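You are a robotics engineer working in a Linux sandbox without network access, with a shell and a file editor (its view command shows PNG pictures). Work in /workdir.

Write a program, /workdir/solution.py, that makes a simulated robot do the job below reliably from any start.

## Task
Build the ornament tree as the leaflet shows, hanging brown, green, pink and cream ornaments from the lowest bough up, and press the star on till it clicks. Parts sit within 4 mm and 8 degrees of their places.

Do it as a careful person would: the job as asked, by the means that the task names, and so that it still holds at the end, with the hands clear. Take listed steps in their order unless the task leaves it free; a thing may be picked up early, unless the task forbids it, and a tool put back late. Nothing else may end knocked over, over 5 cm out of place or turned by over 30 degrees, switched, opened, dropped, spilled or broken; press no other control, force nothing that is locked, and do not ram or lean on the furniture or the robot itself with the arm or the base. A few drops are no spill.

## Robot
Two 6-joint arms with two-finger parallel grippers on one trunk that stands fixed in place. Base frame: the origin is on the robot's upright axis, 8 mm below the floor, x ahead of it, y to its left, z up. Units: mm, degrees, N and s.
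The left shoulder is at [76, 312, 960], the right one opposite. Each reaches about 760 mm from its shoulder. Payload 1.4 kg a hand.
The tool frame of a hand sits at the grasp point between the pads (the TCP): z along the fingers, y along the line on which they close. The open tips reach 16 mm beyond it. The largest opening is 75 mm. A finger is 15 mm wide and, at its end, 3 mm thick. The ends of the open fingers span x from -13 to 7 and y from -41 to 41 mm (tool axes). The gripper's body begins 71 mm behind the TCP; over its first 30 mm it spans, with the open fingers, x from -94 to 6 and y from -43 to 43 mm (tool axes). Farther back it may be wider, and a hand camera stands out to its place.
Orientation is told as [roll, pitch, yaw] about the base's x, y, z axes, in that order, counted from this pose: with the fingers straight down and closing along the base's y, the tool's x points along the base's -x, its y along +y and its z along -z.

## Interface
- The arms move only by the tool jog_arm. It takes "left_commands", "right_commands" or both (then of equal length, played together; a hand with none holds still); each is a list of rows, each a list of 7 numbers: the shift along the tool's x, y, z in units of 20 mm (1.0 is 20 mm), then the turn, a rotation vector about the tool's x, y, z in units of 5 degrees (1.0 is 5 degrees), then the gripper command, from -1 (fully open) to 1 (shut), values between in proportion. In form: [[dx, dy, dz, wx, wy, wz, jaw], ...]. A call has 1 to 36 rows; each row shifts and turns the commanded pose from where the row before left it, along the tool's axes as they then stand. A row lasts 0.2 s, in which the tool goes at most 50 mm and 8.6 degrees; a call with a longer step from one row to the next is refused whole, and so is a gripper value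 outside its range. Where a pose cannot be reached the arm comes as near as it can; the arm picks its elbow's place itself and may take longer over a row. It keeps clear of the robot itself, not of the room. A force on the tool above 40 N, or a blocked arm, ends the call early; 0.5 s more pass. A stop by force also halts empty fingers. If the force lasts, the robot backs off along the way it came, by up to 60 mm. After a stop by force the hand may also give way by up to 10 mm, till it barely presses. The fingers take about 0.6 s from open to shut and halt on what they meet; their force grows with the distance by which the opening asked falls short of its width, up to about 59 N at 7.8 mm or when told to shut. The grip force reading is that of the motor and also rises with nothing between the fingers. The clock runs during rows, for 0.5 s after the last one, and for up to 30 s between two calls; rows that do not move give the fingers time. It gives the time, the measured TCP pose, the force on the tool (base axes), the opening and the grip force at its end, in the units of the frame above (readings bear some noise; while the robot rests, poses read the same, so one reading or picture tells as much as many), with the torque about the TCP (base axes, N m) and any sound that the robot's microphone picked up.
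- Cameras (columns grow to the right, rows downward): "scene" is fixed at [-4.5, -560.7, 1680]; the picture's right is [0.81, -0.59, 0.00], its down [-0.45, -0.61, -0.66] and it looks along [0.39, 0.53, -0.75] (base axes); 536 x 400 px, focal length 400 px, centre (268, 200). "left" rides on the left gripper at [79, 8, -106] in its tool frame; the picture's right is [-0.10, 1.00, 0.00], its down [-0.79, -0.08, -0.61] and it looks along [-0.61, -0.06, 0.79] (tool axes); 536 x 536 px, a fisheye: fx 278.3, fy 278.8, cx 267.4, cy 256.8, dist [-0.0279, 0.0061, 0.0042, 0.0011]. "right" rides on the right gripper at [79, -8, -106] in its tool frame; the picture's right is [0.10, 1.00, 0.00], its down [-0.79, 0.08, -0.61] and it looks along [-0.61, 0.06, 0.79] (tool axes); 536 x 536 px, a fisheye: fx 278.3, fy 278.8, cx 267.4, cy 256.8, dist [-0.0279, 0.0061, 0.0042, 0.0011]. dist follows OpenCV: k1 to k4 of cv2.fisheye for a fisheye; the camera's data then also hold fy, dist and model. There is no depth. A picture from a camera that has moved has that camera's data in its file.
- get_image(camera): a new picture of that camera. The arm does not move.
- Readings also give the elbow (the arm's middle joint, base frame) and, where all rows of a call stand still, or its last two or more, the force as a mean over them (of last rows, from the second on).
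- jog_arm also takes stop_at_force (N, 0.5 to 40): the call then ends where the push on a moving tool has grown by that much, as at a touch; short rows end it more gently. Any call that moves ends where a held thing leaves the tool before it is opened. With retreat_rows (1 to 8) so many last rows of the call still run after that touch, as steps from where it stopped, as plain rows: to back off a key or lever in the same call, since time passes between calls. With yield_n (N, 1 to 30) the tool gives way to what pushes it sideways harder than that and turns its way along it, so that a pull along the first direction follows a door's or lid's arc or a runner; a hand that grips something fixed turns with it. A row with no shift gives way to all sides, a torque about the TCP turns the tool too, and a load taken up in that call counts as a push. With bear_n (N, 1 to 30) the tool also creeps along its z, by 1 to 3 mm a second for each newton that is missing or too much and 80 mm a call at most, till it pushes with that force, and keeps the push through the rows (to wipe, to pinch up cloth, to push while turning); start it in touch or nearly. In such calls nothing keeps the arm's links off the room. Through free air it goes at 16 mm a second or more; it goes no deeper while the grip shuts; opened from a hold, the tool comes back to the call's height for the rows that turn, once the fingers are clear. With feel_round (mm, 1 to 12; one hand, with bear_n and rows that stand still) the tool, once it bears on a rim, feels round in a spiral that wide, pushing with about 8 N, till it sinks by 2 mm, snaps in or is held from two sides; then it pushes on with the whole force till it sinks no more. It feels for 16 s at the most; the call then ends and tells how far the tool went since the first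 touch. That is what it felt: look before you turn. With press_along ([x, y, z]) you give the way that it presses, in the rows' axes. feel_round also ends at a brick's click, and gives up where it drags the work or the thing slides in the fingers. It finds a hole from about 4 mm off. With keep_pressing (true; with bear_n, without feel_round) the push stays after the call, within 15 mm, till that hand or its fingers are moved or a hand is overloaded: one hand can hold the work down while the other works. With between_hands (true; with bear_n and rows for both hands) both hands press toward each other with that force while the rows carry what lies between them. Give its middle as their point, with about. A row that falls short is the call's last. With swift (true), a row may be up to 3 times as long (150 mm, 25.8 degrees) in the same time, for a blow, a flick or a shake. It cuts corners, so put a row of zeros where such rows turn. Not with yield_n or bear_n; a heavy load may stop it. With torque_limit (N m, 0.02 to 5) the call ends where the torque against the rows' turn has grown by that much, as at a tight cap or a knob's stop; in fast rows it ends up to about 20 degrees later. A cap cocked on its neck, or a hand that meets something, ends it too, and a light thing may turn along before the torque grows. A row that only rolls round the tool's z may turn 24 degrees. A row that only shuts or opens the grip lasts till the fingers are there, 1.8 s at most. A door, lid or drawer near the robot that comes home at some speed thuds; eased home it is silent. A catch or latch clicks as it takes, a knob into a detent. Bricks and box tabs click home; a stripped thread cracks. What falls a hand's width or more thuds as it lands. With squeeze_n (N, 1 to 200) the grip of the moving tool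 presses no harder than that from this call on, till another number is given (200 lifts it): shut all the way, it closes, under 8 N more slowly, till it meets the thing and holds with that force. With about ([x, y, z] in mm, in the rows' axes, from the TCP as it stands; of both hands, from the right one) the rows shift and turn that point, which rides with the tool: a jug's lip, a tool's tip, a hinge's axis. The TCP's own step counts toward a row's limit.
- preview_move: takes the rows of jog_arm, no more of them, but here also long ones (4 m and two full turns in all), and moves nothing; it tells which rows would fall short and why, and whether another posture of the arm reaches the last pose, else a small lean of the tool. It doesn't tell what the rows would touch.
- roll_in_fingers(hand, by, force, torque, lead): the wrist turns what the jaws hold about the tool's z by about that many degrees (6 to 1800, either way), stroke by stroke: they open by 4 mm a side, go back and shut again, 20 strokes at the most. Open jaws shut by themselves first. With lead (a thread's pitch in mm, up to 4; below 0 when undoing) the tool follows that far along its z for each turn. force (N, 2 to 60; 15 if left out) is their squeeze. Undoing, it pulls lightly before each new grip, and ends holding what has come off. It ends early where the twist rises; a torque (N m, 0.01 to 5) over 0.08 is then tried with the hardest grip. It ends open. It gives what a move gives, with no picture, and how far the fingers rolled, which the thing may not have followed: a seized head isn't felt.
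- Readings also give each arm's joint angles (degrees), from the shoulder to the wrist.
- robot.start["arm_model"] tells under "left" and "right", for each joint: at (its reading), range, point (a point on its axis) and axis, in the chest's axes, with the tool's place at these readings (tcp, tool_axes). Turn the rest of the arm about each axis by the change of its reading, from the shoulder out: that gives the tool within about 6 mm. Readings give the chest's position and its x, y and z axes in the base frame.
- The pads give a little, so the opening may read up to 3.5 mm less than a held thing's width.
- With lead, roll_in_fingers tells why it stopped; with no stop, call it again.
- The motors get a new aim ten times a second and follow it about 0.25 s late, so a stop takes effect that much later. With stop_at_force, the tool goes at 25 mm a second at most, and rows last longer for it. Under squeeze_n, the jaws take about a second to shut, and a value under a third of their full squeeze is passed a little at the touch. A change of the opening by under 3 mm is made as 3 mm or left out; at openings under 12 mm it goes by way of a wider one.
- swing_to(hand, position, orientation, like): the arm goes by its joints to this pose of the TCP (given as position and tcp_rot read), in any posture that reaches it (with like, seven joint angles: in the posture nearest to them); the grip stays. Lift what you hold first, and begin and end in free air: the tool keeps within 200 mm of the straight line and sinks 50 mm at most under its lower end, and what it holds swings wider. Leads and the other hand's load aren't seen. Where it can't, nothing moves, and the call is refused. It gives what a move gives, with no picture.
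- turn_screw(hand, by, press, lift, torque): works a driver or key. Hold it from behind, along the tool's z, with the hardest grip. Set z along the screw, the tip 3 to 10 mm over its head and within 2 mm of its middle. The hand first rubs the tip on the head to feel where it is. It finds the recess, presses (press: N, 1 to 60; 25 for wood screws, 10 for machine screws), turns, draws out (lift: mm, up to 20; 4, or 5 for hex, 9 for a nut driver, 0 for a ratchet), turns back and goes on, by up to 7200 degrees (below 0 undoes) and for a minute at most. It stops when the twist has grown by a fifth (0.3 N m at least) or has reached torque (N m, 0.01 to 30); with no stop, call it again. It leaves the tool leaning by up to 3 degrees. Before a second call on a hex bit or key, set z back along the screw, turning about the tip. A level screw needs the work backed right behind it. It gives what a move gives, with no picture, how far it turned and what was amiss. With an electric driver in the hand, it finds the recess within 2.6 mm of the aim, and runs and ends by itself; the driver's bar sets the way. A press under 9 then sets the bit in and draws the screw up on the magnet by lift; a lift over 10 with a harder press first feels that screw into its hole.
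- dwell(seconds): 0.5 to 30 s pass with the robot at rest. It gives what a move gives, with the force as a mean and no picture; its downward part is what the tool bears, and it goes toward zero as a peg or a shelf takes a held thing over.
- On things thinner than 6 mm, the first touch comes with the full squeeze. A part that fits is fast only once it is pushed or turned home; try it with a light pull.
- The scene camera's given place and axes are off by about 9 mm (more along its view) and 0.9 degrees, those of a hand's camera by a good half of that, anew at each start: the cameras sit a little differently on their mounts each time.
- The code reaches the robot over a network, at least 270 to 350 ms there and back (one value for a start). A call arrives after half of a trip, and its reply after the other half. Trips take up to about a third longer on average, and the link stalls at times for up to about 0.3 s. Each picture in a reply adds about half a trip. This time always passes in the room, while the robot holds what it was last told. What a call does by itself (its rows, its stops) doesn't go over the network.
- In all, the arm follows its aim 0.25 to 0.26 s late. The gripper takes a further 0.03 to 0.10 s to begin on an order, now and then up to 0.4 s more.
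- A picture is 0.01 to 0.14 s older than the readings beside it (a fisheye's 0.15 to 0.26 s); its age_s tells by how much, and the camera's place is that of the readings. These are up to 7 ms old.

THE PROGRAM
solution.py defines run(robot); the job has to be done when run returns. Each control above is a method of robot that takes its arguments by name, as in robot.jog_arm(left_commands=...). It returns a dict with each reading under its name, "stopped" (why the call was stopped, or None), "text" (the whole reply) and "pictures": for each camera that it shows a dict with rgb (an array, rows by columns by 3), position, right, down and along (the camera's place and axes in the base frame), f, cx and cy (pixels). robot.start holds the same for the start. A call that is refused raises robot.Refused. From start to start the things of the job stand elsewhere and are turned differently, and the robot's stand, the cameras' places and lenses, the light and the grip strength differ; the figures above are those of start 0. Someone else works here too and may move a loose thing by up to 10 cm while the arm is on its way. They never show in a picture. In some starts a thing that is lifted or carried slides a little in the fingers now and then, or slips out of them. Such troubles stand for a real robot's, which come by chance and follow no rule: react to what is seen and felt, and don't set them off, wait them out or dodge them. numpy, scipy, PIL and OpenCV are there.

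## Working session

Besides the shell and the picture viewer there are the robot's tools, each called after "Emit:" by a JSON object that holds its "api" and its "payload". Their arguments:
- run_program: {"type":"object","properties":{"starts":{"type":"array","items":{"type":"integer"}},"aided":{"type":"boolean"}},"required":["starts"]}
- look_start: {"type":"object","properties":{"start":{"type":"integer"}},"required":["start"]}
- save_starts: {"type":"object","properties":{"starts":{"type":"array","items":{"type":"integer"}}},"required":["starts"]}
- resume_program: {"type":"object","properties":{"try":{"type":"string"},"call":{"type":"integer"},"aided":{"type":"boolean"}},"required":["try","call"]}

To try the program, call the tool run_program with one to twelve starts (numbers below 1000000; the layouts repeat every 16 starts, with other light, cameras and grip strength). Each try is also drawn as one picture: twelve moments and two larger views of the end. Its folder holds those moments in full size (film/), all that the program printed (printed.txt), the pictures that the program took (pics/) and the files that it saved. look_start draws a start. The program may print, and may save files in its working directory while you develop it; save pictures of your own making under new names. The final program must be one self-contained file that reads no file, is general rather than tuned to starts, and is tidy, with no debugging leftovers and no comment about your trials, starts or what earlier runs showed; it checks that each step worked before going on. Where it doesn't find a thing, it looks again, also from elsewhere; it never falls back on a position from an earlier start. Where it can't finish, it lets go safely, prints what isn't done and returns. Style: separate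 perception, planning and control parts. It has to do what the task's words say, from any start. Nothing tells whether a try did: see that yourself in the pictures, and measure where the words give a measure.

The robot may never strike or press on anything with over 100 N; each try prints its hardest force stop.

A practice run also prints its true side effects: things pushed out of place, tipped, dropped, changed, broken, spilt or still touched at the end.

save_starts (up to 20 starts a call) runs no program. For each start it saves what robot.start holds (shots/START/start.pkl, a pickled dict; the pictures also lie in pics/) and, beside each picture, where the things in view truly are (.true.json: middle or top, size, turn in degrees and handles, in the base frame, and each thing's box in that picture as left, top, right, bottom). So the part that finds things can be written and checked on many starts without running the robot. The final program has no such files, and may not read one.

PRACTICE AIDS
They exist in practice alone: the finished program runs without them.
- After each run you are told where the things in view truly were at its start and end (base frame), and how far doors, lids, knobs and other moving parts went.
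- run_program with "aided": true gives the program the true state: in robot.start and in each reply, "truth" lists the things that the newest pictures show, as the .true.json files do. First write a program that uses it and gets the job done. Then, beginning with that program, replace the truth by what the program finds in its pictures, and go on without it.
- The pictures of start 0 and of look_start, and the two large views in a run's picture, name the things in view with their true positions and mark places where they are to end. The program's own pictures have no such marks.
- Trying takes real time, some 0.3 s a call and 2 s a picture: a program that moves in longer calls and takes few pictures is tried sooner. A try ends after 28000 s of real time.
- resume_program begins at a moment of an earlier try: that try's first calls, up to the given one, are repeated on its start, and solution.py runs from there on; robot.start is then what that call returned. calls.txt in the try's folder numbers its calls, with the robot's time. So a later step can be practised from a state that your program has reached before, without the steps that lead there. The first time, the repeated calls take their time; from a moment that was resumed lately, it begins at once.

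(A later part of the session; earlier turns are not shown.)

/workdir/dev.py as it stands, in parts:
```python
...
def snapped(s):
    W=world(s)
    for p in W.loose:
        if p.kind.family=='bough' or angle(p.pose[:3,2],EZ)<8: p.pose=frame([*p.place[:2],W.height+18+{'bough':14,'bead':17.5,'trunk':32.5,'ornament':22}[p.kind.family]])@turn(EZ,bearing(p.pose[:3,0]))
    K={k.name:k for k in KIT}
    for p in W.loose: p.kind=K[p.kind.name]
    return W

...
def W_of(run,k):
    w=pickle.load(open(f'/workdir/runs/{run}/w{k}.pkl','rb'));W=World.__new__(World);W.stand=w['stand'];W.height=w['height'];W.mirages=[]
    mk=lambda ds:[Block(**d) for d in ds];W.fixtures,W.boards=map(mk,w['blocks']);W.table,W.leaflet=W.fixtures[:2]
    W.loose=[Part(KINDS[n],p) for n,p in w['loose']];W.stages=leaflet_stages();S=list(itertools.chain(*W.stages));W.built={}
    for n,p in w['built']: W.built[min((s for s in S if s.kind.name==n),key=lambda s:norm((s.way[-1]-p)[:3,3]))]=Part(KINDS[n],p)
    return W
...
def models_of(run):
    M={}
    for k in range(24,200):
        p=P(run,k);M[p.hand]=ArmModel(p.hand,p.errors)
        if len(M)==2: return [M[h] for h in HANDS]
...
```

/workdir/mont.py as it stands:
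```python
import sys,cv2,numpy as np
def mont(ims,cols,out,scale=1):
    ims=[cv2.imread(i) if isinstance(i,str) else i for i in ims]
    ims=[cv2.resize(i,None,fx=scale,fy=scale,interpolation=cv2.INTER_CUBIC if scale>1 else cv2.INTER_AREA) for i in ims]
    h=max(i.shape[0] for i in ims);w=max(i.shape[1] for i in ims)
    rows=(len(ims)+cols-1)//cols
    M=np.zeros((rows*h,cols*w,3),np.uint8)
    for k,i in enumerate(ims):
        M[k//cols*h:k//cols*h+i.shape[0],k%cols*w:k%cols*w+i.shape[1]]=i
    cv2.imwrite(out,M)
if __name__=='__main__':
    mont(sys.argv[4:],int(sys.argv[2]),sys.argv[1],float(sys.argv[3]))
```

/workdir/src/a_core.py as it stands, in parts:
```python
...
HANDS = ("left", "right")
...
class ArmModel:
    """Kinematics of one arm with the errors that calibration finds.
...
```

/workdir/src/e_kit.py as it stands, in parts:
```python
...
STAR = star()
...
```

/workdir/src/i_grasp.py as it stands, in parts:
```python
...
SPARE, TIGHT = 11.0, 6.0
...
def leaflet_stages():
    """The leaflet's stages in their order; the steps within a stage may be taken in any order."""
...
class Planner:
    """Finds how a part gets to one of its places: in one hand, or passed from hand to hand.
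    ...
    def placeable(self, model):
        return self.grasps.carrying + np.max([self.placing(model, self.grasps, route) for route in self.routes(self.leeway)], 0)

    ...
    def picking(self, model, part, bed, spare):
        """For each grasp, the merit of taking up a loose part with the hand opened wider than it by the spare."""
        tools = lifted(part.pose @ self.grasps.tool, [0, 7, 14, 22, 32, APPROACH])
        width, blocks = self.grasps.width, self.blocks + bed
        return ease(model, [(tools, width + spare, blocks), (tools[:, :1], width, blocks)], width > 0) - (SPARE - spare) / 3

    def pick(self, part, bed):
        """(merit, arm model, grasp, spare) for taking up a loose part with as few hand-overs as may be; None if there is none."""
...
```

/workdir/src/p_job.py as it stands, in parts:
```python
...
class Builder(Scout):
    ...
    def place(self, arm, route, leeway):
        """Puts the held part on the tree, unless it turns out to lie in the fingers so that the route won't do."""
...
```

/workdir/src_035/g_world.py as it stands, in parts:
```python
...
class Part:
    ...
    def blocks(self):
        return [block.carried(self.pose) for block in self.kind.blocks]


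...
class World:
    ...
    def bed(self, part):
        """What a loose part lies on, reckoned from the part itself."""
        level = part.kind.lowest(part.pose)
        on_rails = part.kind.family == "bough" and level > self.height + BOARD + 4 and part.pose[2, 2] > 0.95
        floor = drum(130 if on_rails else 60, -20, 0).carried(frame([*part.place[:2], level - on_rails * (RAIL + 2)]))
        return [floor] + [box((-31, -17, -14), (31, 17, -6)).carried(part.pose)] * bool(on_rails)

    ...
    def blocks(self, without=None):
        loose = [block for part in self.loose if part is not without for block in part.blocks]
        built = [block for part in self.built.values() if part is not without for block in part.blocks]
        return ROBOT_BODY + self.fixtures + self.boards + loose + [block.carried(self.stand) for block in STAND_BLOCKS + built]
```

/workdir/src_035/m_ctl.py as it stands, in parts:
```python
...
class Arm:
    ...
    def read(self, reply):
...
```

```bash
cd /workdir && cat dev.py | head -40; sed 's/^rng=/unobscured=lambda t:np.ones(t.shape[:-2],bool)\nrng=/' t52.py > t52b.py; (timeout 280 python3 t52b.py 6 2>&1 | tail -5); grep -l . runs/*_start{6,22,38,54,70}/printed.txt; sed -n 160,366p src/i_grasp.py
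```

```text
import os
os.environ['OMP_NUM_THREADS']='1';os.environ['OPENBLAS_NUM_THREADS']='1'
import time,glob,pickle,json,sys
for _f in sorted(glob.glob('/workdir/src/[a-z]_*.py')): exec(compile(open(_f).read(),_f,'exec'))
np.set_printoptions(precision=2,suppress=True,linewidth=170)
from mont import mont
def rpy_pose(p,r): return frame(p,Rotation.from_euler('xyz',r,degrees=True).as_matrix()@np.diag([-1.,1,-1]))
def mounts(s):
    d=pickle.load(open(f'/workdir/shots/{s}/start.pkl','rb'))
    return {h:inverse(rpy_pose(d[h+'_position'],d[h+'_tcp_rot']))@stated_camera(d['pictures'][h]) for h in HANDS}
def crop(p,c,half,scale,pts=None,flip=True,gain=1):
    u=p.project(np.asarray(c,float)) if len(c)==3 else np.asarray(c,float);s=-scale if flip else scale;W=round(2*half*scale)
    M=np.array([[s,0,W/2-s*u[0]],[0,s,W/2-s*u[1]]]);im=cv2.warpAffine(cv2.convertScaleAbs(p.rgb[...,::-1],alpha=gain),M,(W,W),flags=cv2.INTER_CUBIC)
    for k,P in enumerate(pts or []):
        P=np.atleast_2d(P);uv=p.project(P) if P.shape[-1]==3 else P
        for x in uv*s+M[:,2]:
            if abs(x).max()<1e4: cv2.circle(im,tuple(int(v) for v in np.round(x*4)),4,[(0,0,255),(255,255,0),(255,0,255),(0,255,0)][k%4],-1,cv2.LINE_AA,2)
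    return im
def pics(path):
    out=[]
    for d in pickle.load(open(path,'rb')) if isinstance(path,str) else path:
        p=Picture.__new__(Picture);p.__dict__.update(d);out.append(p)
    return out
def ortho(p,origin,ax,ay,xr,yr,res=0.25,grid=10,gain=1):
    xs=np.arange(xr[0],xr[1],res);ys=np.arange(yr[1],yr[0],-res)
    uv=p.project(np.asarray(origin,float)+xs[None,:,None]*ax+ys[:,None,None]*ay).astype(np.float32)
    im=cv2.remap(cv2.convertScaleAbs(p.rgb[...,::-1],alpha=gain),uv,None,cv2.INTER_CUBIC)
    if grid:
        for x in range(int(np.ceil(xr[0]/grid))*grid,int(xr[1]),grid):
            for y in range(int(np.ceil(yr[0]/grid))*grid,int(yr[1]),grid):
                cv2.circle(im,(int(round((x-xr[0])/res)),int(round((yr[1]-y)/res))),2 if x%(5*grid)==0 and y%(5*grid)==0 else 1,(0,0,255) if x==0 or y==0 else (255,255,0),-1)
    return im
def cal(s):
    P,E,L=pickle.load(open(f'/workdir/cal/{s}.pkl','rb'));return pics(P),{h:ArmModel(h,E[h]) for h in HANDS},L

def show(gs,p,half=None,size=300,c=None,gain=1.3):
    g=gs[0];c=g.pose[:3,3] if c is None else c;h=(half or 45)*278/norm(c-p.eye)
    return crop(p,c,h,size/2/h,[apply(g.pose,m[1]) for g in gs for m in visible_marks(g,gs,p)],gain=gain)
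def truth(s):
    T={}
6 tr2.9p lo10.0*p br3.0p br1.4 be1.7 lo7.0*p gr1.4 gr3.6p be1.4 sh5.8p pi1.4 pi1.4 be1.4 sh6.0p cr1.4 cr4.5p stXXX 133
runs/017_start22/printed.txt

def varied(tools, merit, count, apart=25.0):
    """Indices of the best tool poses that differ clearly from each other."""
    merit, chosen = merit.copy(), []
    marks = apply(tools, np.array([[0, 0, 0], [0, 0, -70], [70, 0, -70]]))
    while len(chosen) < count and merit.max() > -np.inf:
        chosen.append(merit.argmax())
        merit[norm(marks - marks[chosen[-1]]).max(-1) < apart] = -np.inf
    return np.array(chosen, int)


@dataclass(eq=False)
class Step:
    """One part's way onto the tree, as its poses in the stand's frame; an ornament's step names that of its bough."""

    kind: Kind
    way: np.ndarray
    limb: object = None

    def variants(self, fineness):
        """(cost, way): the way itself, and makeshifts that leave the part to swing or slide into its place."""
        if self.kind.family == "ornament":
            ring = frame(RING_HEIGHT * EZ)
            grid = itertools.product(*(range(-most, most + 1, step // fineness) for most, step in ((80, 20), (20, 20), (32, 16))))
            return [(norm(np.divide(turns, (11, 8, 5.5))), self.way @ ring @ frame(axes=rotation(turns)) @ inverse(ring))
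                    for turns in grid]
        heights = {"bough": (0, 25, 70, 130), "star": (0,)}.get(self.kind.family, (0, 25))
        return [(height / 25, raised(self.way, [0, 0, height])) for height in heights
                if height < self.way[1, 2, 3] - self.way[2, 2, 3] - 12]


@dataclass
class Route:
    step: Step
    way: np.ndarray
    cost: float


def hook_way(limb):
    """An ornament's poses in a bough's frame: before the hook's tip, round its dip, and hanging."""
    _, dip, tip = limb.shape.wires[0]
    return frame(np.array([tip + [HOVER, 0, -1], dip + [1, 0, 3], dip - [0, 0, 10]]) - RING_HEIGHT * EZ)


def leaflet_stages():
    """The leaflet's stages in their order; the steps within a stage may be taken in any order."""
    stages, height = [], DOME - POST
    for level, (limb, trinket) in enumerate(zip(BOUGHS, ORNAMENTS)):
        for kind in (BEAD if level else TRUNK, limb):
            way = frame((np.array([[PIN + HOVER], [0], [height]]) + kind.height / 2) * EZ) @ turn(EZ, 90 * level)
            stages.append([Step(kind, way)])
            height += kind.height
        stages.append([Step(trinket, way[-1] @ end @ hook_way(limb), stages[-1][0]) for end in limb.alike])
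    return stages + [[Step(STAR, frame((np.array([[PIN + HOVER], [PIN], [0]]) + STAR_TUBE) * EZ))]]


@dataclass
class Meeting:
    """A hand-over: the giver's posture and the taker's grasp."""

    merit: float
    joints: np.ndarray
    grasp: Grasps


class Planner:
    """Finds how a part gets to one of its places: in one hand, or passed from hand to hand.

    The anchors tell, for each step that may be taken, the frame in which its way counts. The leeway is the cost of
    the makeshifts that it puts up with, and caprice makes it try other grasps than the best ones.
    """

    def __init__(self, models, anchors, blocks, table, random, leeway=0.0, caprice=0.0):
        self.models, self.anchors, self.blocks, self.table, self.random = models, anchors, blocks, table, random
        self.kind, self.leeway = next(iter(anchors)).kind, leeway
        grasps = grasps_for(self.kind)
        self.grasps = replace(grasps, carrying=grasps.carrying - caprice * random.random(len(grasps.tool)) ** 0.2)
        self.placeable, self.offers = cache(self.placeable), cache(self.offers)

    def partner(self, model):
        return self.models[model is self.models[0]]

    def routes(self, dearest, fineness=1):
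        """All routes up to a cost, the cheaper ones first."""
        return sorted((Route(step, way @ alike, cost) for step in self.anchors for cost, way in step.variants(fineness)
                       if cost <= dearest for alike in self.kind.alike), key=lambda route: route.cost)

    def placing(self, model, grasps, route, strict=True):
        """For each grasp, the merit of taking the part along a route and letting go of it."""
        way = self.anchors[route.step] @ route.way
        dense = np.concatenate([way[:1]] + [straight(a, b, 25) for a, b in itertools.pairwise(way)])[::-1]
        wanted, cost = grasps.placing > -np.inf, route.cost - grasps.placing
        if self.kind is STAR:
            pressing = model.solve(way[-1] @ grasps.tool)
            wanted &= model.slack(pressing + STAR_PUSHES[-1] * model.give(pressing)) > 3 * strict
        elif self.kind.family == "ornament":
            wanted &= gaps(carried_spheres(dense, self.kind.spheres[:1]), self.blocks).min() > -5
        else:
            dense = np.concatenate([dense, way[1] @ turn(EZ, [WIGGLE, -WIGGLE])])
            rocked = way[1] @ turn(CORNERS, 6) @ grasps.tool[wanted, None]
            cost[wanted] += np.mean(model.slack(model.solve(rocked)) < 3, -1) * 4
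        leaving = withdrawn(way[-1] @ grasps.tool, [0, 15, 30, APPROACH])
        legs = [(dense @ grasps.tool[:, None], grasps.width, self.blocks),
                (leaving, grasps.width + SPARE, self.blocks + Part(self.kind, way[-1]).blocks)]
        merit = ease(model, legs, wanted, strict) - cost
        hangs = (merit > -np.inf) & bool(route.step.limb)
        room = hand_gaps(model.side, leaving[hangs, 0], grasps.width[hangs] + SPARE, self.blocks)
        merit[hangs] -= 0.5 * np.maximum(BERTH - room, 0)
        return merit

    def placeable(self, model):
        return self.grasps.carrying + np.max([self.placing(model, self.grasps, route) for route in self.routes(self.leeway)], 0)

    def route_for(self, model, grasp):
        """The best route for an arm that holds the part like this; None if there is none."""
        best, chosen = -np.inf, None
        for route in self.routes(self.leeway + 2.9, fineness=2):
            if route.cost < -best and (merit := self.placing(model, grasp, route, strict=False)[0]) > best:
                best, chosen = merit, route
        return chosen

    def offers(self, model, count=2500):
        """Postures in which an arm may hold a part out to the other one, and their merits."""
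        places = self.random.uniform([300, -130, 880], [540, 130, 1160], (count, 3))
        pitch, roll, spin = self.random.uniform([-135, -80, -112], [0, 80, 112], (count, 3)).T
        joints = model.solve(frame(places) @ tool_axes(bearing(places - model.base[:3, 3]), pitch, roll) @ turn(EZ, spin))
        merit = np.minimum(inland(self.table, places) - 200, 0) / 150 - (places[:, 2] - 880) / 600
        merit -= 5 / np.maximum(model.slack(joints), 1)
        good = Space(model, self.blocks).clearance(joints) > 25
        return joints[good], merit[good]

    def finger_room(self, giver, held, taken):
        """The least gap between the two hands as the taker comes in and the giver draws back."""
        between, room = inverse(held.tool) @ taken.tool, FAR
        for opening, back, ahead in ((0, 0, (0, 20, APPROACH)), (SPARE, 0, (0,)), (SPARE, 20, (0,)), (SPARE, APPROACH, (0,))):
            hand = [Cluster(carried_spheres(frame(-back * EZ), hand_spheres(giver.side, round(held.width[0] + opening))))]
            for distance in ahead:
                tools = between @ frame(-distance * EZ)
                room = np.minimum(room, hand_gaps(-giver.side, tools, taken.width if opening else taken.gape, hand))
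        return room

    def arm_room(self, giver, held, meeting):
        """The least gap round the arms at a hand-over, but for that between the hands."""
        taker, tool = self.partner(giver), giver.tool(meeting.joints)
        giving = Space(giver, self.blocks, held.width[0], carried_spheres(inverse(held.tool[0]), self.kind.spheres))
        taking = Space(taker, self.blocks)
        joints = taker.solve(withdrawn(tool @ inverse(held.tool[0]) @ meeting.grasp.tool[0], [0, APPROACH]))
        room = min(giving.clearance(giver.solve(withdrawn(tool, [0, APPROACH]))).min(), taking.clearance(joints).min())
        if room < 0:
            return room
        spheres, (links, hand) = taking.spheres(taker.links(joints)), giving.obstacles(meeting.joints)
        return min(room, gaps(spheres, [links]).min(), gaps(spheres[:, :ARM_SPHERES], [hand]).min())

    def still_meets(self, giver, held, meeting):
        return self.finger_room(giver, held, meeting.grasp)[0] > 1.5 and self.arm_room(giver, held, meeting) > 8

    def meetings(self, giver, held, merit):
        """Hand-overs from a grasp to grasps of the other hand with the given merits, the better ones first."""
        taker, (postures, offer_merit) = self.partner(giver), self.offers(giver)
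        if self.kind.family == "bough":
            # Seen end on, a bough is hard to aim at.
            merit = merit + np.minimum(norm(apply(self.grasps.tool, CAMERA)[:, 1:]) - 80, 0) / 25
        chosen = np.union1d(varied(self.grasps.tool, merit, 200, 12), varied(self.grasps.tool, merit, 150, 45))
        room = self.finger_room(giver, held, self.grasps[chosen])
        chosen, merit = chosen[room > 4], merit[chosen[room > 4]] - 8 / room[room > 4]
        parts = giver.tool(postures) @ inverse(held.tool[0])
        for k in varied(self.grasps.tool[chosen], merit, 40) if len(chosen) else ():
            taken = self.grasps[chosen[k:k + 1]]
            slack = taker.slack(taker.solve(withdrawn(parts @ taken.tool[0], [0, APPROACH]))).min(-1)
            total = np.where(slack > 8, merit[k] + offer_merit - 10 / np.maximum(slack, 1), -np.inf)
            meetings = (Meeting(total[p], postures[p], taken) for p in np.argsort(-total)[:min(5, np.count_nonzero(slack > 8))])
            yield from itertools.islice((meeting for meeting in meetings if self.arm_room(giver, held, meeting) > 18), 1)

    def meeting(self, giver, held, twice=True):
        """The best hand-over after which the taker can place the part, or else pass it back for that."""
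        taker = self.partner(giver)
        found = list(itertools.islice(self.meetings(giver, held, self.placeable(taker)), 4))
        if twice and not found:
            for meeting in itertools.islice(self.meetings(giver, held, self.grasps.carrying + self.grasps.placing), 8):
                if second := self.meeting(taker, meeting.grasp, twice=False):
                    found.append(Meeting(meeting.merit + second.merit, meeting.joints, meeting.grasp))
        return max(found, key=lambda meeting: meeting.merit, default=None)

    def picking(self, model, part, bed, spare):
        """For each grasp, the merit of taking up a loose part with the hand opened wider than it by the spare."""
        tools = lifted(part.pose @ self.grasps.tool, [0, 7, 14, 22, 32, APPROACH])
        width, blocks = self.grasps.width, self.blocks + bed
        return ease(model, [(tools, width + spare, blocks), (tools[:, :1], width, blocks)], width > 0) - (SPARE - spare) / 3

    def pick(self, part, bed):
        """(merit, arm model, grasp, spare) for taking up a loose part with as few hand-overs as may be; None if there is none."""
        spares = (SPARE, TIGHT)
        by_spare = {model: np.array([self.picking(model, part, bed, spare) for spare in spares]) for model in self.models}
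        picking = {model: merits.max(0) for model, merits in by_spare.items()}
        direct = {model: merit + self.placeable(model) for model, merit in picking.items() if merit.max() > -np.inf}
        options = [(merit.max(), model, merit.argmax()) for model, merit in direct.items() if merit.max() > -np.inf]
        for good_enough, count, apart, twice in ((-5, 6, 25, False), (-6.5, 10, 70, False), (-np.inf, 2, 25, True)):
            if any(merit > good_enough for merit, _, _ in options):
                break
            for model, merit in picking.items():
                for k in varied(self.grasps.tool, merit + self.grasps.carrying, count, apart):
                    if meeting := self.meeting(model, self.grasps[[k]], twice):
                        options.append((merit[k] + self.grasps.carrying[k] + meeting.merit, model, k))
        if options:
            merit, model, k = max(options, key=lambda option: option[0])
            return merit, model, self.grasps[[k]], spares[by_spare[model][:, k].argmax()]
grep: runs/*_start38/printed.txt: No such file or directory
```

```bash
cd /workdir && ls -d runs/*_start{6,22,38,54,70,86} 2>/dev/null; sed -n 40,90p dev.py; cat t72.py; ls runs/035_start86/w*.pkl runs/032_start70/w*.pkl
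```

```text
runs/007_start6
runs/014_start6
runs/015_start6
runs/016_start6
runs/017_start22
runs/018_start22
runs/020_start22
runs/021_start22
runs/022_start22
runs/027_start38
runs/030_start54
runs/032_start70
runs/033_start70
runs/035_start86
    T={}
    for f in glob.glob(f'/workdir/shots/{s}/pics/*.true.json'):
        for t in json.load(open(f))['things']: T[(t['name'],*t['centre'])]=t
    return list(T.values())
def true_places(s,kind,T):
    t=truth(s);st=[x for x in t if 'stand' in x['name']][0];d=T[:3,3]-np.add(st['centre'],[0,0,112.5])
    w=kind.name.split();return [(x['centre']+d,x['yaw'],x['tilt']) for x in t if all(a in x['name'].split() for a in w) and (kind is not TRUNK or 'turned' in x['name'])]
def world(s): return pickle.load(open(f'/workdir/cal/w{s}.pkl','rb'))
def edges(b):
    if b.cylinder: return apply(b.pose,circle(b.half[0],16)+b.half[2]*EZ)
    c=mirrored(b.half);return apply(b.pose,np.concatenate([np.linspace(p,q,30) for p,q in itertools.combinations(c,2) if (p!=q).sum()==1]))
def snapped(s):
    W=world(s)
    for p in W.loose:
        if p.kind.family=='bough' or angle(p.pose[:3,2],EZ)<8: p.pose=frame([*p.place[:2],W.height+18+{'bough':14,'bead':17.5,'trunk':32.5,'ornament':22}[p.kind.family]])@turn(EZ,bearing(p.pose[:3,0]))
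    K={k.name:k for k in KIT}
    for p in W.loose: p.kind=K[p.kind.name]
    return W

KINDS={k.name:k for k in KIT}
def P(run,k): return pics(f'/workdir/runs/{run}/p{k}.pkl')[0]
def pairs(run):
    """(holder picture, other picture) taken one after the other"""
    n=len(glob.glob(f'/workdir/runs/{run}/p[0-9]*.pkl'));A=[P(run,k) for k in range(22,n)];k=0
    while k<len(A)-1:
        a,b=A[k],A[k+1]
        if a.load and not b.load and a.hand!=b.hand and norm(b.eye-a.tool[:3,3])<300 and angle(a.tool[:3,3]-b.eye,b.pose[:3,2])<60: yield a,b;k+=1
        k+=1
def spot_of(a):
    if len(a.load)>2: return a.load[2]
    return inverse(a.load[1])[:3,3]*{'bough':EX,'trunk':EZ,'star':EZ}.get(KINDS[a.load[0]].family,0)
def survey_pics(run,n=18):
    A=[P(run,k) for k in range(n)]
    for p in A:
        for k in ('free','colours','likeness'): vars(p).pop(k,None)
    return A
def W_of(run,k):
    w=pickle.load(open(f'/workdir/runs/{run}/w{k}.pkl','rb'));W=World.__new__(World);W.stand=w['stand'];W.height=w['height'];W.mirages=[]
    mk=lambda ds:[Block(**d) for d in ds];W.fixtures,W.boards=map(mk,w['blocks']);W.table,W.leaflet=W.fixtures[:2]
    W.loose=[Part(KINDS[n],p) for n,p in w['loose']];W.stages=leaflet_stages();S=list(itertools.chain(*W.stages));W.built={}
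    for n,p in w['built']: W.built[min((s for s in S if s.kind.name==n),key=lambda s:norm((s.way[-1]-p)[:3,3]))]=Part(KINDS[n],p)
    return W
def fingers(p): return np.concatenate([along_line(apply(p.tool,(FINGERTIP+p.opening/2*EY)*[1,s,1]),1.5)[0] for s in (1,-1)])
def marks(gs,p): return [apply(g.pose,m[1]) for g in gs for m in visible_marks(g,gs,p)]
_P=P
def P(run,k):
    p=_P(run,k)
    for n in ('free','colours','likeness'): vars(p).pop(n,None)
    if int(run[:3])<=18:
        d=frame([1.2,0,-.7]);p.tool=p.tool@d
        if getattr(p,'load',None): p.load=(p.load[0],inverse(d)@p.load[1],*p.load[2:])
exec(open('dev.py').read())
for run in sys.argv[1:]:
    M=models_of(run);W=W_of(run,1);R=np.random.default_rng(0);print(run,W.stand[:2,3],'built',round(wrap(bearing(W_of(run,2).stand[:3,0]),180)))
    for stand in W.stand@QUARTERS[:2]:
        blocks=W.blocks();o=[]
        for step in itertools.chain(*leaflet_stages()):
            if step.kind.family in ("bough", "ornament"):
                planner = Planner(M, {step: stand}, blocks, W.table, R)
                o.append(max(planner.placeable(model).max() for model in M))
                if step.limb and gaps(carried_spheres(stand @ step.way, step.kind.spheres), W.blocks()).min() < 0: o.append(-50)
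            blocks = blocks + Part(step.kind, stand @ step.way[-1]).blocks
        print('  ',round(wrap(bearing(stand[:3,0]),180)),np.round(o,1),round(np.maximum(o,-10).sum()-40*o.count(-50),1),flush=True)
runs/032_start70/w1.pkl
runs/032_start70/w10.pkl
runs/032_start70/w11.pkl
runs/032_start70/w12.pkl
runs/032_start70/w13.pkl
runs/032_start70/w14.pkl
runs/032_start70/w15.pkl
runs/032_start70/w16.pkl
runs/032_start70/w17.pkl
runs/032_start70/w2.pkl
runs/032_start70/w3.pkl
runs/032_start70/w4.pkl
runs/032_start70/w5.pkl
runs/032_start70/w6.pkl
runs/032_start70/w7.pkl
runs/032_start70/w8.pkl
runs/032_start70/w9.pkl
runs/035_start86/w1.pkl
runs/035_start86/w2.pkl
runs/035_start86/w3.pkl
```

```bash
cd /workdir && cat > t75.py <<'EOF'
exec(open('dev.py').read())
rng=np.random.default_rng(0)
def star(W,Ms):
    part=[p for p in W.loose if p.kind is STAR][0];st=leaflet_stages()[-1]
    pl=Planner(Ms,{x:W.stand for x in st},W.blocks(part),W.table,rng,0)
    r=pl.pick(part,W.bed(part))
    return part.place.round(),part.pose[:3,2].round(2),W.stand[:3,3].round(),round(W.height),[round(pl.placeable(m).max(),1) for m in Ms],[round(pl.picking(m,part,W.bed(part),SPARE).max(),1) for m in Ms],r and round(r[0],1)
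for a in sys.argv[1:]:
    if a.isdigit(): print(a,*star(snapped(int(a)),[ArmModel(h) for h in HANDS]),flush=True)
    else:
        k=max(int(f.split('/w')[-1][:-4]) for f in glob.glob(f'runs/{a}/w[0-9]*.pkl'))
        print(a,*star(W_of(a,min(k,16)),models_of(a)),flush=True)
EOF
timeout 280 python3 t75.py 6 5 032_start70 035_start86 035_start79 035_start81 035_start84 035_start85 035_start87 035_start89 035_start80
```

```text
6 [157. 527. 749.] [ 0.09 -0.92  0.38] [332. 203. 973.] 732 [np.float64(-1.1), np.float64(-1.2)] [np.float64(-inf), np.float64(-inf)] None
5 [258. 400. 762.] [-0.9   0.06 -0.44] [401. 200. 985.] 744 [np.float64(-1.1), np.float64(-1.2)] [np.float64(-0.4), np.float64(-inf)] -3.6
032_start70 [314. 536. 767.] [-0.8   0.4  -0.44] [486. 214. 990.] 747 [np.float64(-1.3), np.float64(-1.5)] [np.float64(-0.4), np.float64(-inf)] -9.3
035_start86 [158. 525. 763.] [ 0.17 -0.72  0.67] [331. 204. 979.] 737 [np.float64(-1.1), np.float64(-1.1)] [np.float64(-0.4), np.float64(-inf)] -3.5
035_start79 [242. 446. 756.] [-0.58  0.69 -0.43] [464. 178. 980.] 737 [np.float64(-1.4), np.float64(-1.2)] [np.float64(-0.3), np.float64(-inf)] -3.5
035_start81 [440. 478. 748.] [0.82 0.53 0.19] [562. -30. 977.] 733 [np.float64(-1.1), np.float64(-1.1)] [np.float64(-0.5), np.float64(-inf)] -4.6
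035_start84 [177. 504. 755.] [-0.74 -0.51 -0.44] [375. 356. 983.] 741 [np.float64(-1.2), np.float64(-inf)] [np.float64(-0.4), np.float64(-inf)] -6.5
035_start85 [263. 399. 752.] [-0.9   0.07 -0.44] [404. 199. 977.] 735 [np.float64(-1.5), np.float64(-1.2)] [np.float64(-0.3), np.float64(-inf)] -3.5Traceback (most recent call last):
  File "/workdir/t75.py", line 12, in <module>
    print(a,*star(W_of(a,min(k,16)),models_of(a)),flush=True)
             ~~~~^^^^^^^^^^^^^^^^^^^^^^^^^^^^^^^^
  File "/workdir/t75.py", line 4, in star
    part=[p for p in W.loose if p.kind is STAR][0];st=leaflet_stages()[-1]
         ~~~~~~~~~~~~~~~~~~~~~~~~~~~~~~~~~~~~~~^^^
IndexError: list index out of range
```

```bash
cd /workdir && rm -rf src_036 && cp -r src src_036 && cat src/[a-z]_*.py > solution.py && python3 -m py_compile solution.py && python3 -m pyflakes solution.py 2>&1 | head; wc solution.py; grep -n "pickle\|open(\|imwrite" solution.py; df -h /workdir | tail -1
```

```text
python3.13: No module named pyflakes
  2885  17492 147131 solution.py
/dev/vda        252G   19G   63G  24% /
```

Emit:
{"api": "run_program", "payload": {"starts": [80,86,90,91,93,94]}}

```text
start 80: the program ran to its end; ended at 2372 s after 821 calls; force stops 0; side effects: none; picture: runs/036_start80/film.png
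truly, at the start (base frame, mm): ornament tree stand middle [405.0, 221.0, 859.0], turned -66.0 degrees; turned trunk middle [399.0, -121.0, 781.0], turned 27.0 degrees; longest fir bough middle [478.0, 545.0, 763.0], turned -82.0 degrees; little brown paper ball middle [272.0, 59.0, 748.0], turned 88.0 degrees; little brown paper ball middle [353.0, -33.0, 786.0], turned 11.0 degrees; trunk bead middle [485.0, -151.0, 766.0], turned -78.0 degrees; long fir bough middle [416.0, 535.0, 763.0], turned -82.0 degrees; little green paper ball middle [647.0, -240.0, 748.0], turned -161.0 degrees; little green paper ball middle [323.0, -208.0, 742.0], turned 110.0 degrees; trunk bead middle [548.0, -137.0, 766.0], turned -78.0 degrees; short fir bough middle [354.0, 526.0, 763.0], turned -82.0 degrees; little pink paper drop middle [519.0, 35.0, 786.0], turned -78.0 degrees; little pink paper drop middle [535.0, -43.0, 786.0], turned -78.0 degrees; trunk bead middle [612.0, -124.0, 766.0], turned -78.0 degrees; shortest fir bough middle [283.0, 571.0, 763.0], turned -82.0 degrees; little cream paper drop middle [591.0, 51.0, 786.0], turned -78.0 degrees
truly, at the end (base frame, mm): ornament tree stand middle [404.0, 221.0, 859.0], turned -66.0 degrees; turned trunk middle [404.0, 221.0, 785.0], turned 24.0 degrees; longest fir bough middle [404.0, 221.0, 824.0], turned -66.0 degrees; little brown paper ball middle [450.0, 121.0, 787.0], turned -65.0 degrees; little brown paper ball middle [361.0, 322.0, 787.0], turned -67.0 degrees; trunk bead middle [404.0, 221.0, 846.0], turned -65.0 degrees; long fir bough middle [404.0, 221.0, 871.0], turned 24.0 degrees; little green paper ball middle [488.0, 259.0, 834.0], turned 24.0 degrees; little green paper ball middle [320.0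, 185.0, 834.0], turned 23.0 degrees; trunk bead middle [404.0, 221.0, 893.0], turned -67.0 degrees; short fir bough middle [404.0, 221.0, 918.0], turned 114.0 degrees; little pink paper drop middle [374.0, 286.0, 881.0], turned -65.0 degrees; little pink paper drop middle [432.0, 155.0, 881.0], turned -65.0 degrees; trunk bead middle [404.0, 221.0, 940.0], turned -65.0 degrees; shortest fir bough middle [404.0, 221.0, 965.0], turned -156.0 degrees; little cream paper drop middle [355.0, 199.0, 928.0], turned 24.0 degrees
Trying again: the place of the trunk is not to be seen.
The tree is complete.

start 86: the program ran to its end; ended at 5029 s after 1816 calls; force stops 0; side effects: none; picture: runs/036_start86/film.png
truly, at the start (base frame, mm): ornament tree stand middle [327.0, 204.0, 869.0], turned 113.0 degrees; turned trunk middle [331.0, -173.0, 791.0], turned -92.0 degrees; longest fir bough middle [399.0, 476.0, 773.0], turned -93.0 degrees; little brown paper ball middle [252.0, 49.0, 758.0], turned 19.0 degrees; little brown paper ball middle [257.0, -230.0, 797.0], turned -36.0 degrees; trunk bead middle [338.0, -225.0, 776.0], turned -77.0 degrees; long fir bough middle [336.0, 479.0, 773.0], turned -93.0 degrees; little green paper ball middle [298.0, -55.0, 797.0], turned -77.0 degrees; little green paper ball middle [481.0, -311.0, 758.0], turned -140.0 degrees; trunk bead middle [401.0, -211.0, 776.0], turned -77.0 degrees; short fir bough middle [273.0, 483.0, 773.0], turned -93.0 degrees; little pink paper drop middle [370.0, -39.0, 797.0], turned -77.0 degrees; little pink paper drop middle [387.0, -117.0, 797.0], turned -77.0 degrees; trunk bead middle [465.0, -197.0, 776.0], turned -77.0 degrees; shortest fir bough middle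 [214.0, 542.0, 773.0], turned -93.0 degrees; little cream paper drop middle [442.0, -22.0, 797.0], turned -77.0 degrees
truly, at the end (base frame, mm): ornament tree stand middle [342.0, 188.0, 869.0], turned 92.0 degrees; turned trunk middle [342.0, 188.0, 795.0], turned -88.0 degrees; longest fir bough middle [342.0, 188.0, 834.0], turned -178.0 degrees; little brown paper ball middle [452.0, 193.0, 797.0], turned -177.0 degrees; little brown paper ball middle [232.0, 183.0, 797.0], turned -177.0 degrees; trunk bead middle [342.0, 188.0, 939.0], turned -88.0 degrees; long fir bough middle [342.0, 188.0, 846.0], turned -178.0 degrees; little green paper ball middle [298.0, -55.0, 797.0], turned -77.0 degrees; little green paper ball middle [481.0, -311.0, 758.0], turned -140.0 degrees; trunk bead middle [342.0, 188.0, 869.0], turned -89.0 degrees; short fir bough middle [273.0, 483.0, 773.0], turned -93.0 degrees; little pink paper drop middle [370.0, -39.0, 797.0], turned -77.0 degrees; little pink paper drop middle [387.0, -117.0, 797.0], turned -77.0 degrees; trunk bead middle [342.0, 188.0, 904.0], turned -88.0 degrees; shortest fir bough middle [214.0, 542.0, 773.0], turned -93.0 degrees; little cream paper drop middle [442.0, -22.0, 797.0], turned -77.0 degrees
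Trying again: the longest bough is not in its place.
Trying again: the place of the longest bough is not to be seen.
Trying again: the longest bough did not go onto the post.
Trying again: the place of the brown ball is not to be seen.
Trying again: the place of the brown ball is not to be seen.
Trying again: found no way to take the brown ball from where it lay.
Trying again: the bead is not in its place.
Trying again: the bead is not in its place.
Trying again: the bead is no longer where it was.
Trying again: the bead is no longer where it was.
Trying again: the bead is no longer where it was.
Trying again: the bead is no longer where it was.
Trying again: the bead is no longer where it was.
Trying again: the bead is no longer where it was.
Trying again: the bead is no longer where it was.
Trying again: the bead is no longer where it was.
Trying again: the bead is not in its place.
Trying again: found no bead.
Giving up: found no bead. Not done: bead, long bough, green ball, green ball, bead, short bough, pink drop, pink drop, bead, shortest bough, cream drop, cream drop, star.

start 90: the program ran to its end; ended at 2505 s after 858 calls; force stops 0; side effects: none; picture: runs/036_start90/film.png
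truly, at the start (base frame, mm): ornament tree stand middle [477.0, 200.0, 872.0], turned -149.0 degrees; turned trunk middle [355.0, -174.0, 794.0], turned -125.0 degrees; longest fir bough middle [546.0, 535.0, 777.0], turned -96.0 degrees; little brown paper ball middle [374.0, -30.0, 800.0], turned -88.0 degrees; little brown paper ball middle [376.0, -110.0, 800.0], turned -88.0 degrees; trunk bead middle [455.0, -203.0, 779.0], turned -88.0 degrees; long fir bough middle [484.0, 541.0, 777.0], turned -96.0 degrees; little green paper ball middle [388.0, 83.0, 762.0], turned -35.0 degrees; little green paper ball middle [450.0, -108.0, 800.0], turned -88.0 degrees; trunk bead middle [520.0, -201.0, 779.0], turned -88.0 degrees; short fir bough middle [421.0, 547.0, 777.0], turned -96.0 degrees; little pink paper drop middle [522.0, -26.0, 800.0], turned -88.0 degrees; little pink paper drop middle [524.0, -106.0, 800.0], turned -88.0 degrees; trunk bead middle [585.0, -199.0, 779.0], turned -88.0 degrees; shortest fir bough middle [364.0, 608.0, 777.0], turned -96.0 degrees; little cream paper drop middle [596.0, -23.0, 800.0], turned -88.0 degrees
truly, at the end (base frame, mm): ornament tree stand middle [479.0, 196.0, 872.0], turned -146.0 degrees; turned trunk middle [479.0, 195.0, 798.0], turned -146.0 degrees; longest fir bough middle [479.0, 196.0, 838.0], turned -56.0 degrees; little brown paper ball middle [418.0, 287.0, 801.0], turned -57.0 degrees; little brown paper ball middle [539.0, 104.0, 801.0], turned -57.0 degrees; trunk bead middle [479.0, 196.0, 860.0], turned -55.0 degrees; long fir bough middle [479.0, 196.0, 885.0], turned -145.0 degrees; little green paper ball middle [404.0, 143.0, 848.0], turned 35.0 degrees; little green paper ball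 middle [554.0, 249.0, 848.0], turned -145.0 degrees; trunk bead middle [479.0, 196.0, 954.0], turned -146.0 degrees; short fir bough middle [479.0, 196.0, 932.0], turned 124.0 degrees; little pink paper drop middle [439.0, 256.0, 895.0], turned -56.0 degrees; little pink paper drop middle [520.0, 137.0, 895.0], turned -55.0 degrees; shortest fir bough middle [479.0, 196.0, 979.0], turned -146.0 degrees; little cream paper drop middle [434.0, 167.0, 942.0], turned -145.0 degrees; little cream paper drop middle [523.0, 227.0, 942.0], turned -146.0 degrees
Trying again: the bead is no longer where it was.
Trying again: the bead is no longer where it was.
The tree is complete.

start 91: the program ran to its end; ended at 2538 s after 883 calls; force stops 0; side effects: none; picture: runs/036_start91/film.png
truly, at the start (base frame, mm): ornament tree stand middle [411.0, 59.0, 869.0], turned -111.0 degrees; turned trunk middle [331.0, -269.0, 791.0], turned -59.0 degrees; longest fir bough middle [560.0, 374.0, 774.0], turned -85.0 degrees; little brown paper ball middle [361.0, -109.0, 797.0], turned -91.0 degrees; little brown paper ball middle [359.0, -189.0, 797.0], turned -91.0 degrees; trunk bead middle [433.0, -286.0, 776.0], turned -91.0 degrees; long fir bough middle [497.0, 369.0, 774.0], turned -85.0 degrees; little green paper ball middle [435.0, -111.0, 797.0], turned -91.0 degrees; little green paper ball middle [371.0, -394.0, 759.0], turned 32.0 degrees; trunk bead middle [498.0, -287.0, 776.0], turned -91.0 degrees; short fir bough middle [434.0, 364.0, 774.0], turned -85.0 degrees; little pink paper drop middle [509.0, -112.0, 797.0], turned -91.0 degrees; little pink paper drop middle [507.0, -192.0, 797.0], turned -91.0 degrees; trunk bead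 middle [563.0, -288.0, 776.0], turned -91.0 degrees; shortest fir bough middle [367.0, 413.0, 774.0], turned -85.0 degrees; little cream paper drop middle [583.0, -113.0, 797.0], turned -91.0 degrees
truly, at the end (base frame, mm): ornament tree stand middle [407.0, 61.0, 869.0], turned -109.0 degrees; turned trunk middle [407.0, 61.0, 795.0], turned -19.0 degrees; longest fir bough middle [407.0, 61.0, 835.0], turned -110.0 degrees; little brown paper ball middle [369.0, -42.0, 798.0], turned -110.0 degrees; long fir bough middle [407.0, 61.0, 881.0], turned 160.0 degrees; little green paper ball middle [320.0, 91.0, 844.0], turned 161.0 degrees; little green paper ball middle [494.0, 32.0, 844.0], turned 161.0 degrees; short fir bough middle [407.0, 61.0, 928.0], turned -110.0 degrees; little pink paper drop middle [382.0, -6.0, 891.0], turned -110.0 degrees; little pink paper drop middle [430.0, 129.0, 891.0], turned -109.0 degrees; trunk bead middle [407.0, 61.0, 951.0], turned -110.0 degrees; shortest fir bough middle [407.0, 61.0, 975.0], turned 162.0 degrees; little cream paper drop middle [356.0, 77.0, 938.0], turned -18.0 degrees; little cream paper drop middle [458.0, 45.0, 938.0], turned -20.0 degrees; gold star middle [407.0, 61.0, 1018.0], turned 71.0 degrees; first ornament tree parts board middle [460.0, 366.0, 753.0], turned -85.0 degrees
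Trying again: the left hand missed the brown ball.
The tree is complete.

start 93: the program ran to its end; ended at 2884 s after 1005 calls; force stops 0; side effects: none; picture: runs/036_start93/film.png
truly, at the start (base frame, mm): ornament tree stand middle [400.0, 168.0, 875.0], turned 136.0 degrees; turned trunk middle [423.0, 3.0, 797.0], turned 74.0 degrees; longest fir bough middle [489.0, 530.0, 780.0], turned -79.0 degrees; little brown paper ball middle [335.0, -207.0, 803.0], turned -114.0 degrees; little brown paper ball middle [338.0, -329.0, 765.0], turned 143.0 degrees; trunk bead middle [420.0, -214.0, 782.0], turned -94.0 degrees; long fir bough middle [427.0, 518.0, 780.0], turned -79.0 degrees; little green paper ball middle [419.0, -322.0, 765.0], turned 177.0 degrees; little green paper ball middle [335.0, 6.0, 803.0], turned 3.0 degrees; trunk bead middle [485.0, -219.0, 782.0], turned -94.0 degrees; short fir bough middle [365.0, 506.0, 780.0], turned -79.0 degrees; little pink paper drop middle [505.0, -45.0, 803.0], turned -94.0 degrees; little pink paper drop middle [499.0, -125.0, 803.0], turned -94.0 degrees; trunk bead middle [549.0, -224.0, 782.0], turned -94.0 degrees; shortest fir bough middle [293.0, 548.0, 780.0], turned -79.0 degrees; little cream paper drop middle [578.0, -51.0, 803.0], turned -94.0 degrees
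truly, at the end (base frame, mm): ornament tree stand middle [401.0, 174.0, 875.0], turned 133.0 degrees; turned trunk middle [402.0, 174.0, 801.0], turned 43.0 degrees; longest fir bough middle [401.0, 174.0, 841.0], turned 134.0 degrees; little brown paper ball middle [477.0, 94.0, 804.0], turned -45.0 degrees; little brown paper ball middle [325.0, 253.0, 804.0], turned -48.0 degrees; trunk bead middle [401.0, 174.0, 863.0], turned -136.0 degrees; long fir bough middle [401.0, 174.0, 887.0], turned 43.0 degrees; little green paper ball middle [468.0, 238.0, 850.0], turned 43.0 degrees; little green paper ball middle [335.0, 110.0, 850.0], turned 41.0 degrees; trunk bead middle [401.0, 174.0, 910.0], turned -46.0 degrees; short fir bough middle [401.0, 174.0, 934.0], turned 134.0 degrees; little pink paper drop middle [353.0, 227.0, 897.0], turned -47.0 degrees; little pink paper drop middle [452.0, 123.0, 897.0], turned -48.0 degrees; trunk bead middle [401.0, 174.0, 957.0], turned -45.0 degrees; shortest fir bough middle [401.0, 174.0, 981.0], turned -136.0 degrees; little cream paper drop middle [362.0, 137.0, 944.0], turned -136.0 degrees
Trying again: the brown ball is no longer where it was.
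Trying again: the bead did not go onto the post.
Trying again: found no way to place the star.
The tree is complete.

start 94: the program ran to its end; ended at 2569 s after 904 calls; force stops 0; side effects: none; picture: runs/036_start94/film.png
truly, at the start (base frame, mm): ornament tree stand middle [372.0, 198.0, 869.0], turned 25.0 degrees; turned trunk middle [283.0, -203.0, 791.0], turned 27.0 degrees; longest fir bough middle [484.0, 484.0, 773.0], turned -81.0 degrees; little brown paper ball middle [275.0, -58.0, 796.0], turned -82.0 degrees; little brown paper ball middle [222.0, 50.0, 758.0], turned -159.0 degrees; trunk bead middle [375.0, -221.0, 776.0], turned -82.0 degrees; long fir bough middle [421.0, 475.0, 773.0], turned -81.0 degrees; little green paper ball middle [349.0, -48.0, 796.0], turned -82.0 degrees; little green paper ball middle [487.0, -316.0, 758.0], turned 45.0 degrees; trunk bead middle [439.0, -212.0, 776.0], turned -82.0 degrees; short fir bough middle [359.0, 465.0, 773.0], turned -81.0 degrees; little pink paper drop middle [422.0, -38.0, 796.0], turned -82.0 degrees; little pink paper drop middle [433.0, -117.0, 796.0], turned -82.0 degrees; trunk bead middle [503.0, -203.0, 776.0], turned -82.0 degrees; shortest fir bough middle [289.0, 511.0, 773.0], turned -81.0 degrees; little cream paper drop middle [495.0, -28.0, 796.0], turned -82.0 degrees
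truly, at the end (base frame, mm): ornament tree stand middle [370.0, 200.0, 869.0], turned 23.0 degrees; turned trunk middle [370.0, 200.0, 795.0], turned 20.0 degrees; longest fir bough middle [370.0, 200.0, 834.0], turned 25.0 degrees; little brown paper ball middle [270.0, 154.0, 797.0], turned -155.0 degrees; little brown paper ball middle [469.0, 248.0, 797.0], turned -155.0 degrees; trunk bead middle [371.0, 200.0, 903.0], turned -66.0 degrees; long fir bough middle [370.0, 200.0, 881.0], turned -67.0 degrees; little green paper ball middle [334.0, 285.0, 844.0], turned -67.0 degrees; trunk bead middle [370.0, 201.0, 856.0], turned -66.0 degrees; short fir bough middle [370.0, 200.0, 928.0], turned -157.0 degrees; little pink paper drop middle [437.0, 228.0, 891.0], turned -161.0 degrees; trunk bead middle [370.0, 200.0, 950.0], turned -67.0 degrees; shortest fir bough middle [370.0, 200.0, 975.0], turned 113.0 degrees; little cream paper drop middle [350.0, 250.0, 938.0], turned -66.0 degrees; little cream paper drop middle [391.0, 151.0, 938.0], turned -65.0 degrees; gold star middle [195.0, 296.0, 748.0], turned 34.0 degrees
Trying again: the left hand missed the star.
Trying again: the left hand missed the star.
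Trying again: found no way to take the star from where it lay.
Trying again: found no way to take the star from where it lay.
Trying again: found no way to take the star from where it lay.
Trying again: found no way to take the star from where it lay.
Trying again: found no way to take the star from where it lay.
Trying again: found no way to take the star from where it lay.
Trying again: found no way to take the star from where it lay.
Trying again: found no way to take the star from where it lay.
Trying again: found no way to take the star from where it lay.
Trying again: found no way to take the star from where it lay.
Giving up: found no way to take the star from where it lay. Not done: star.
```

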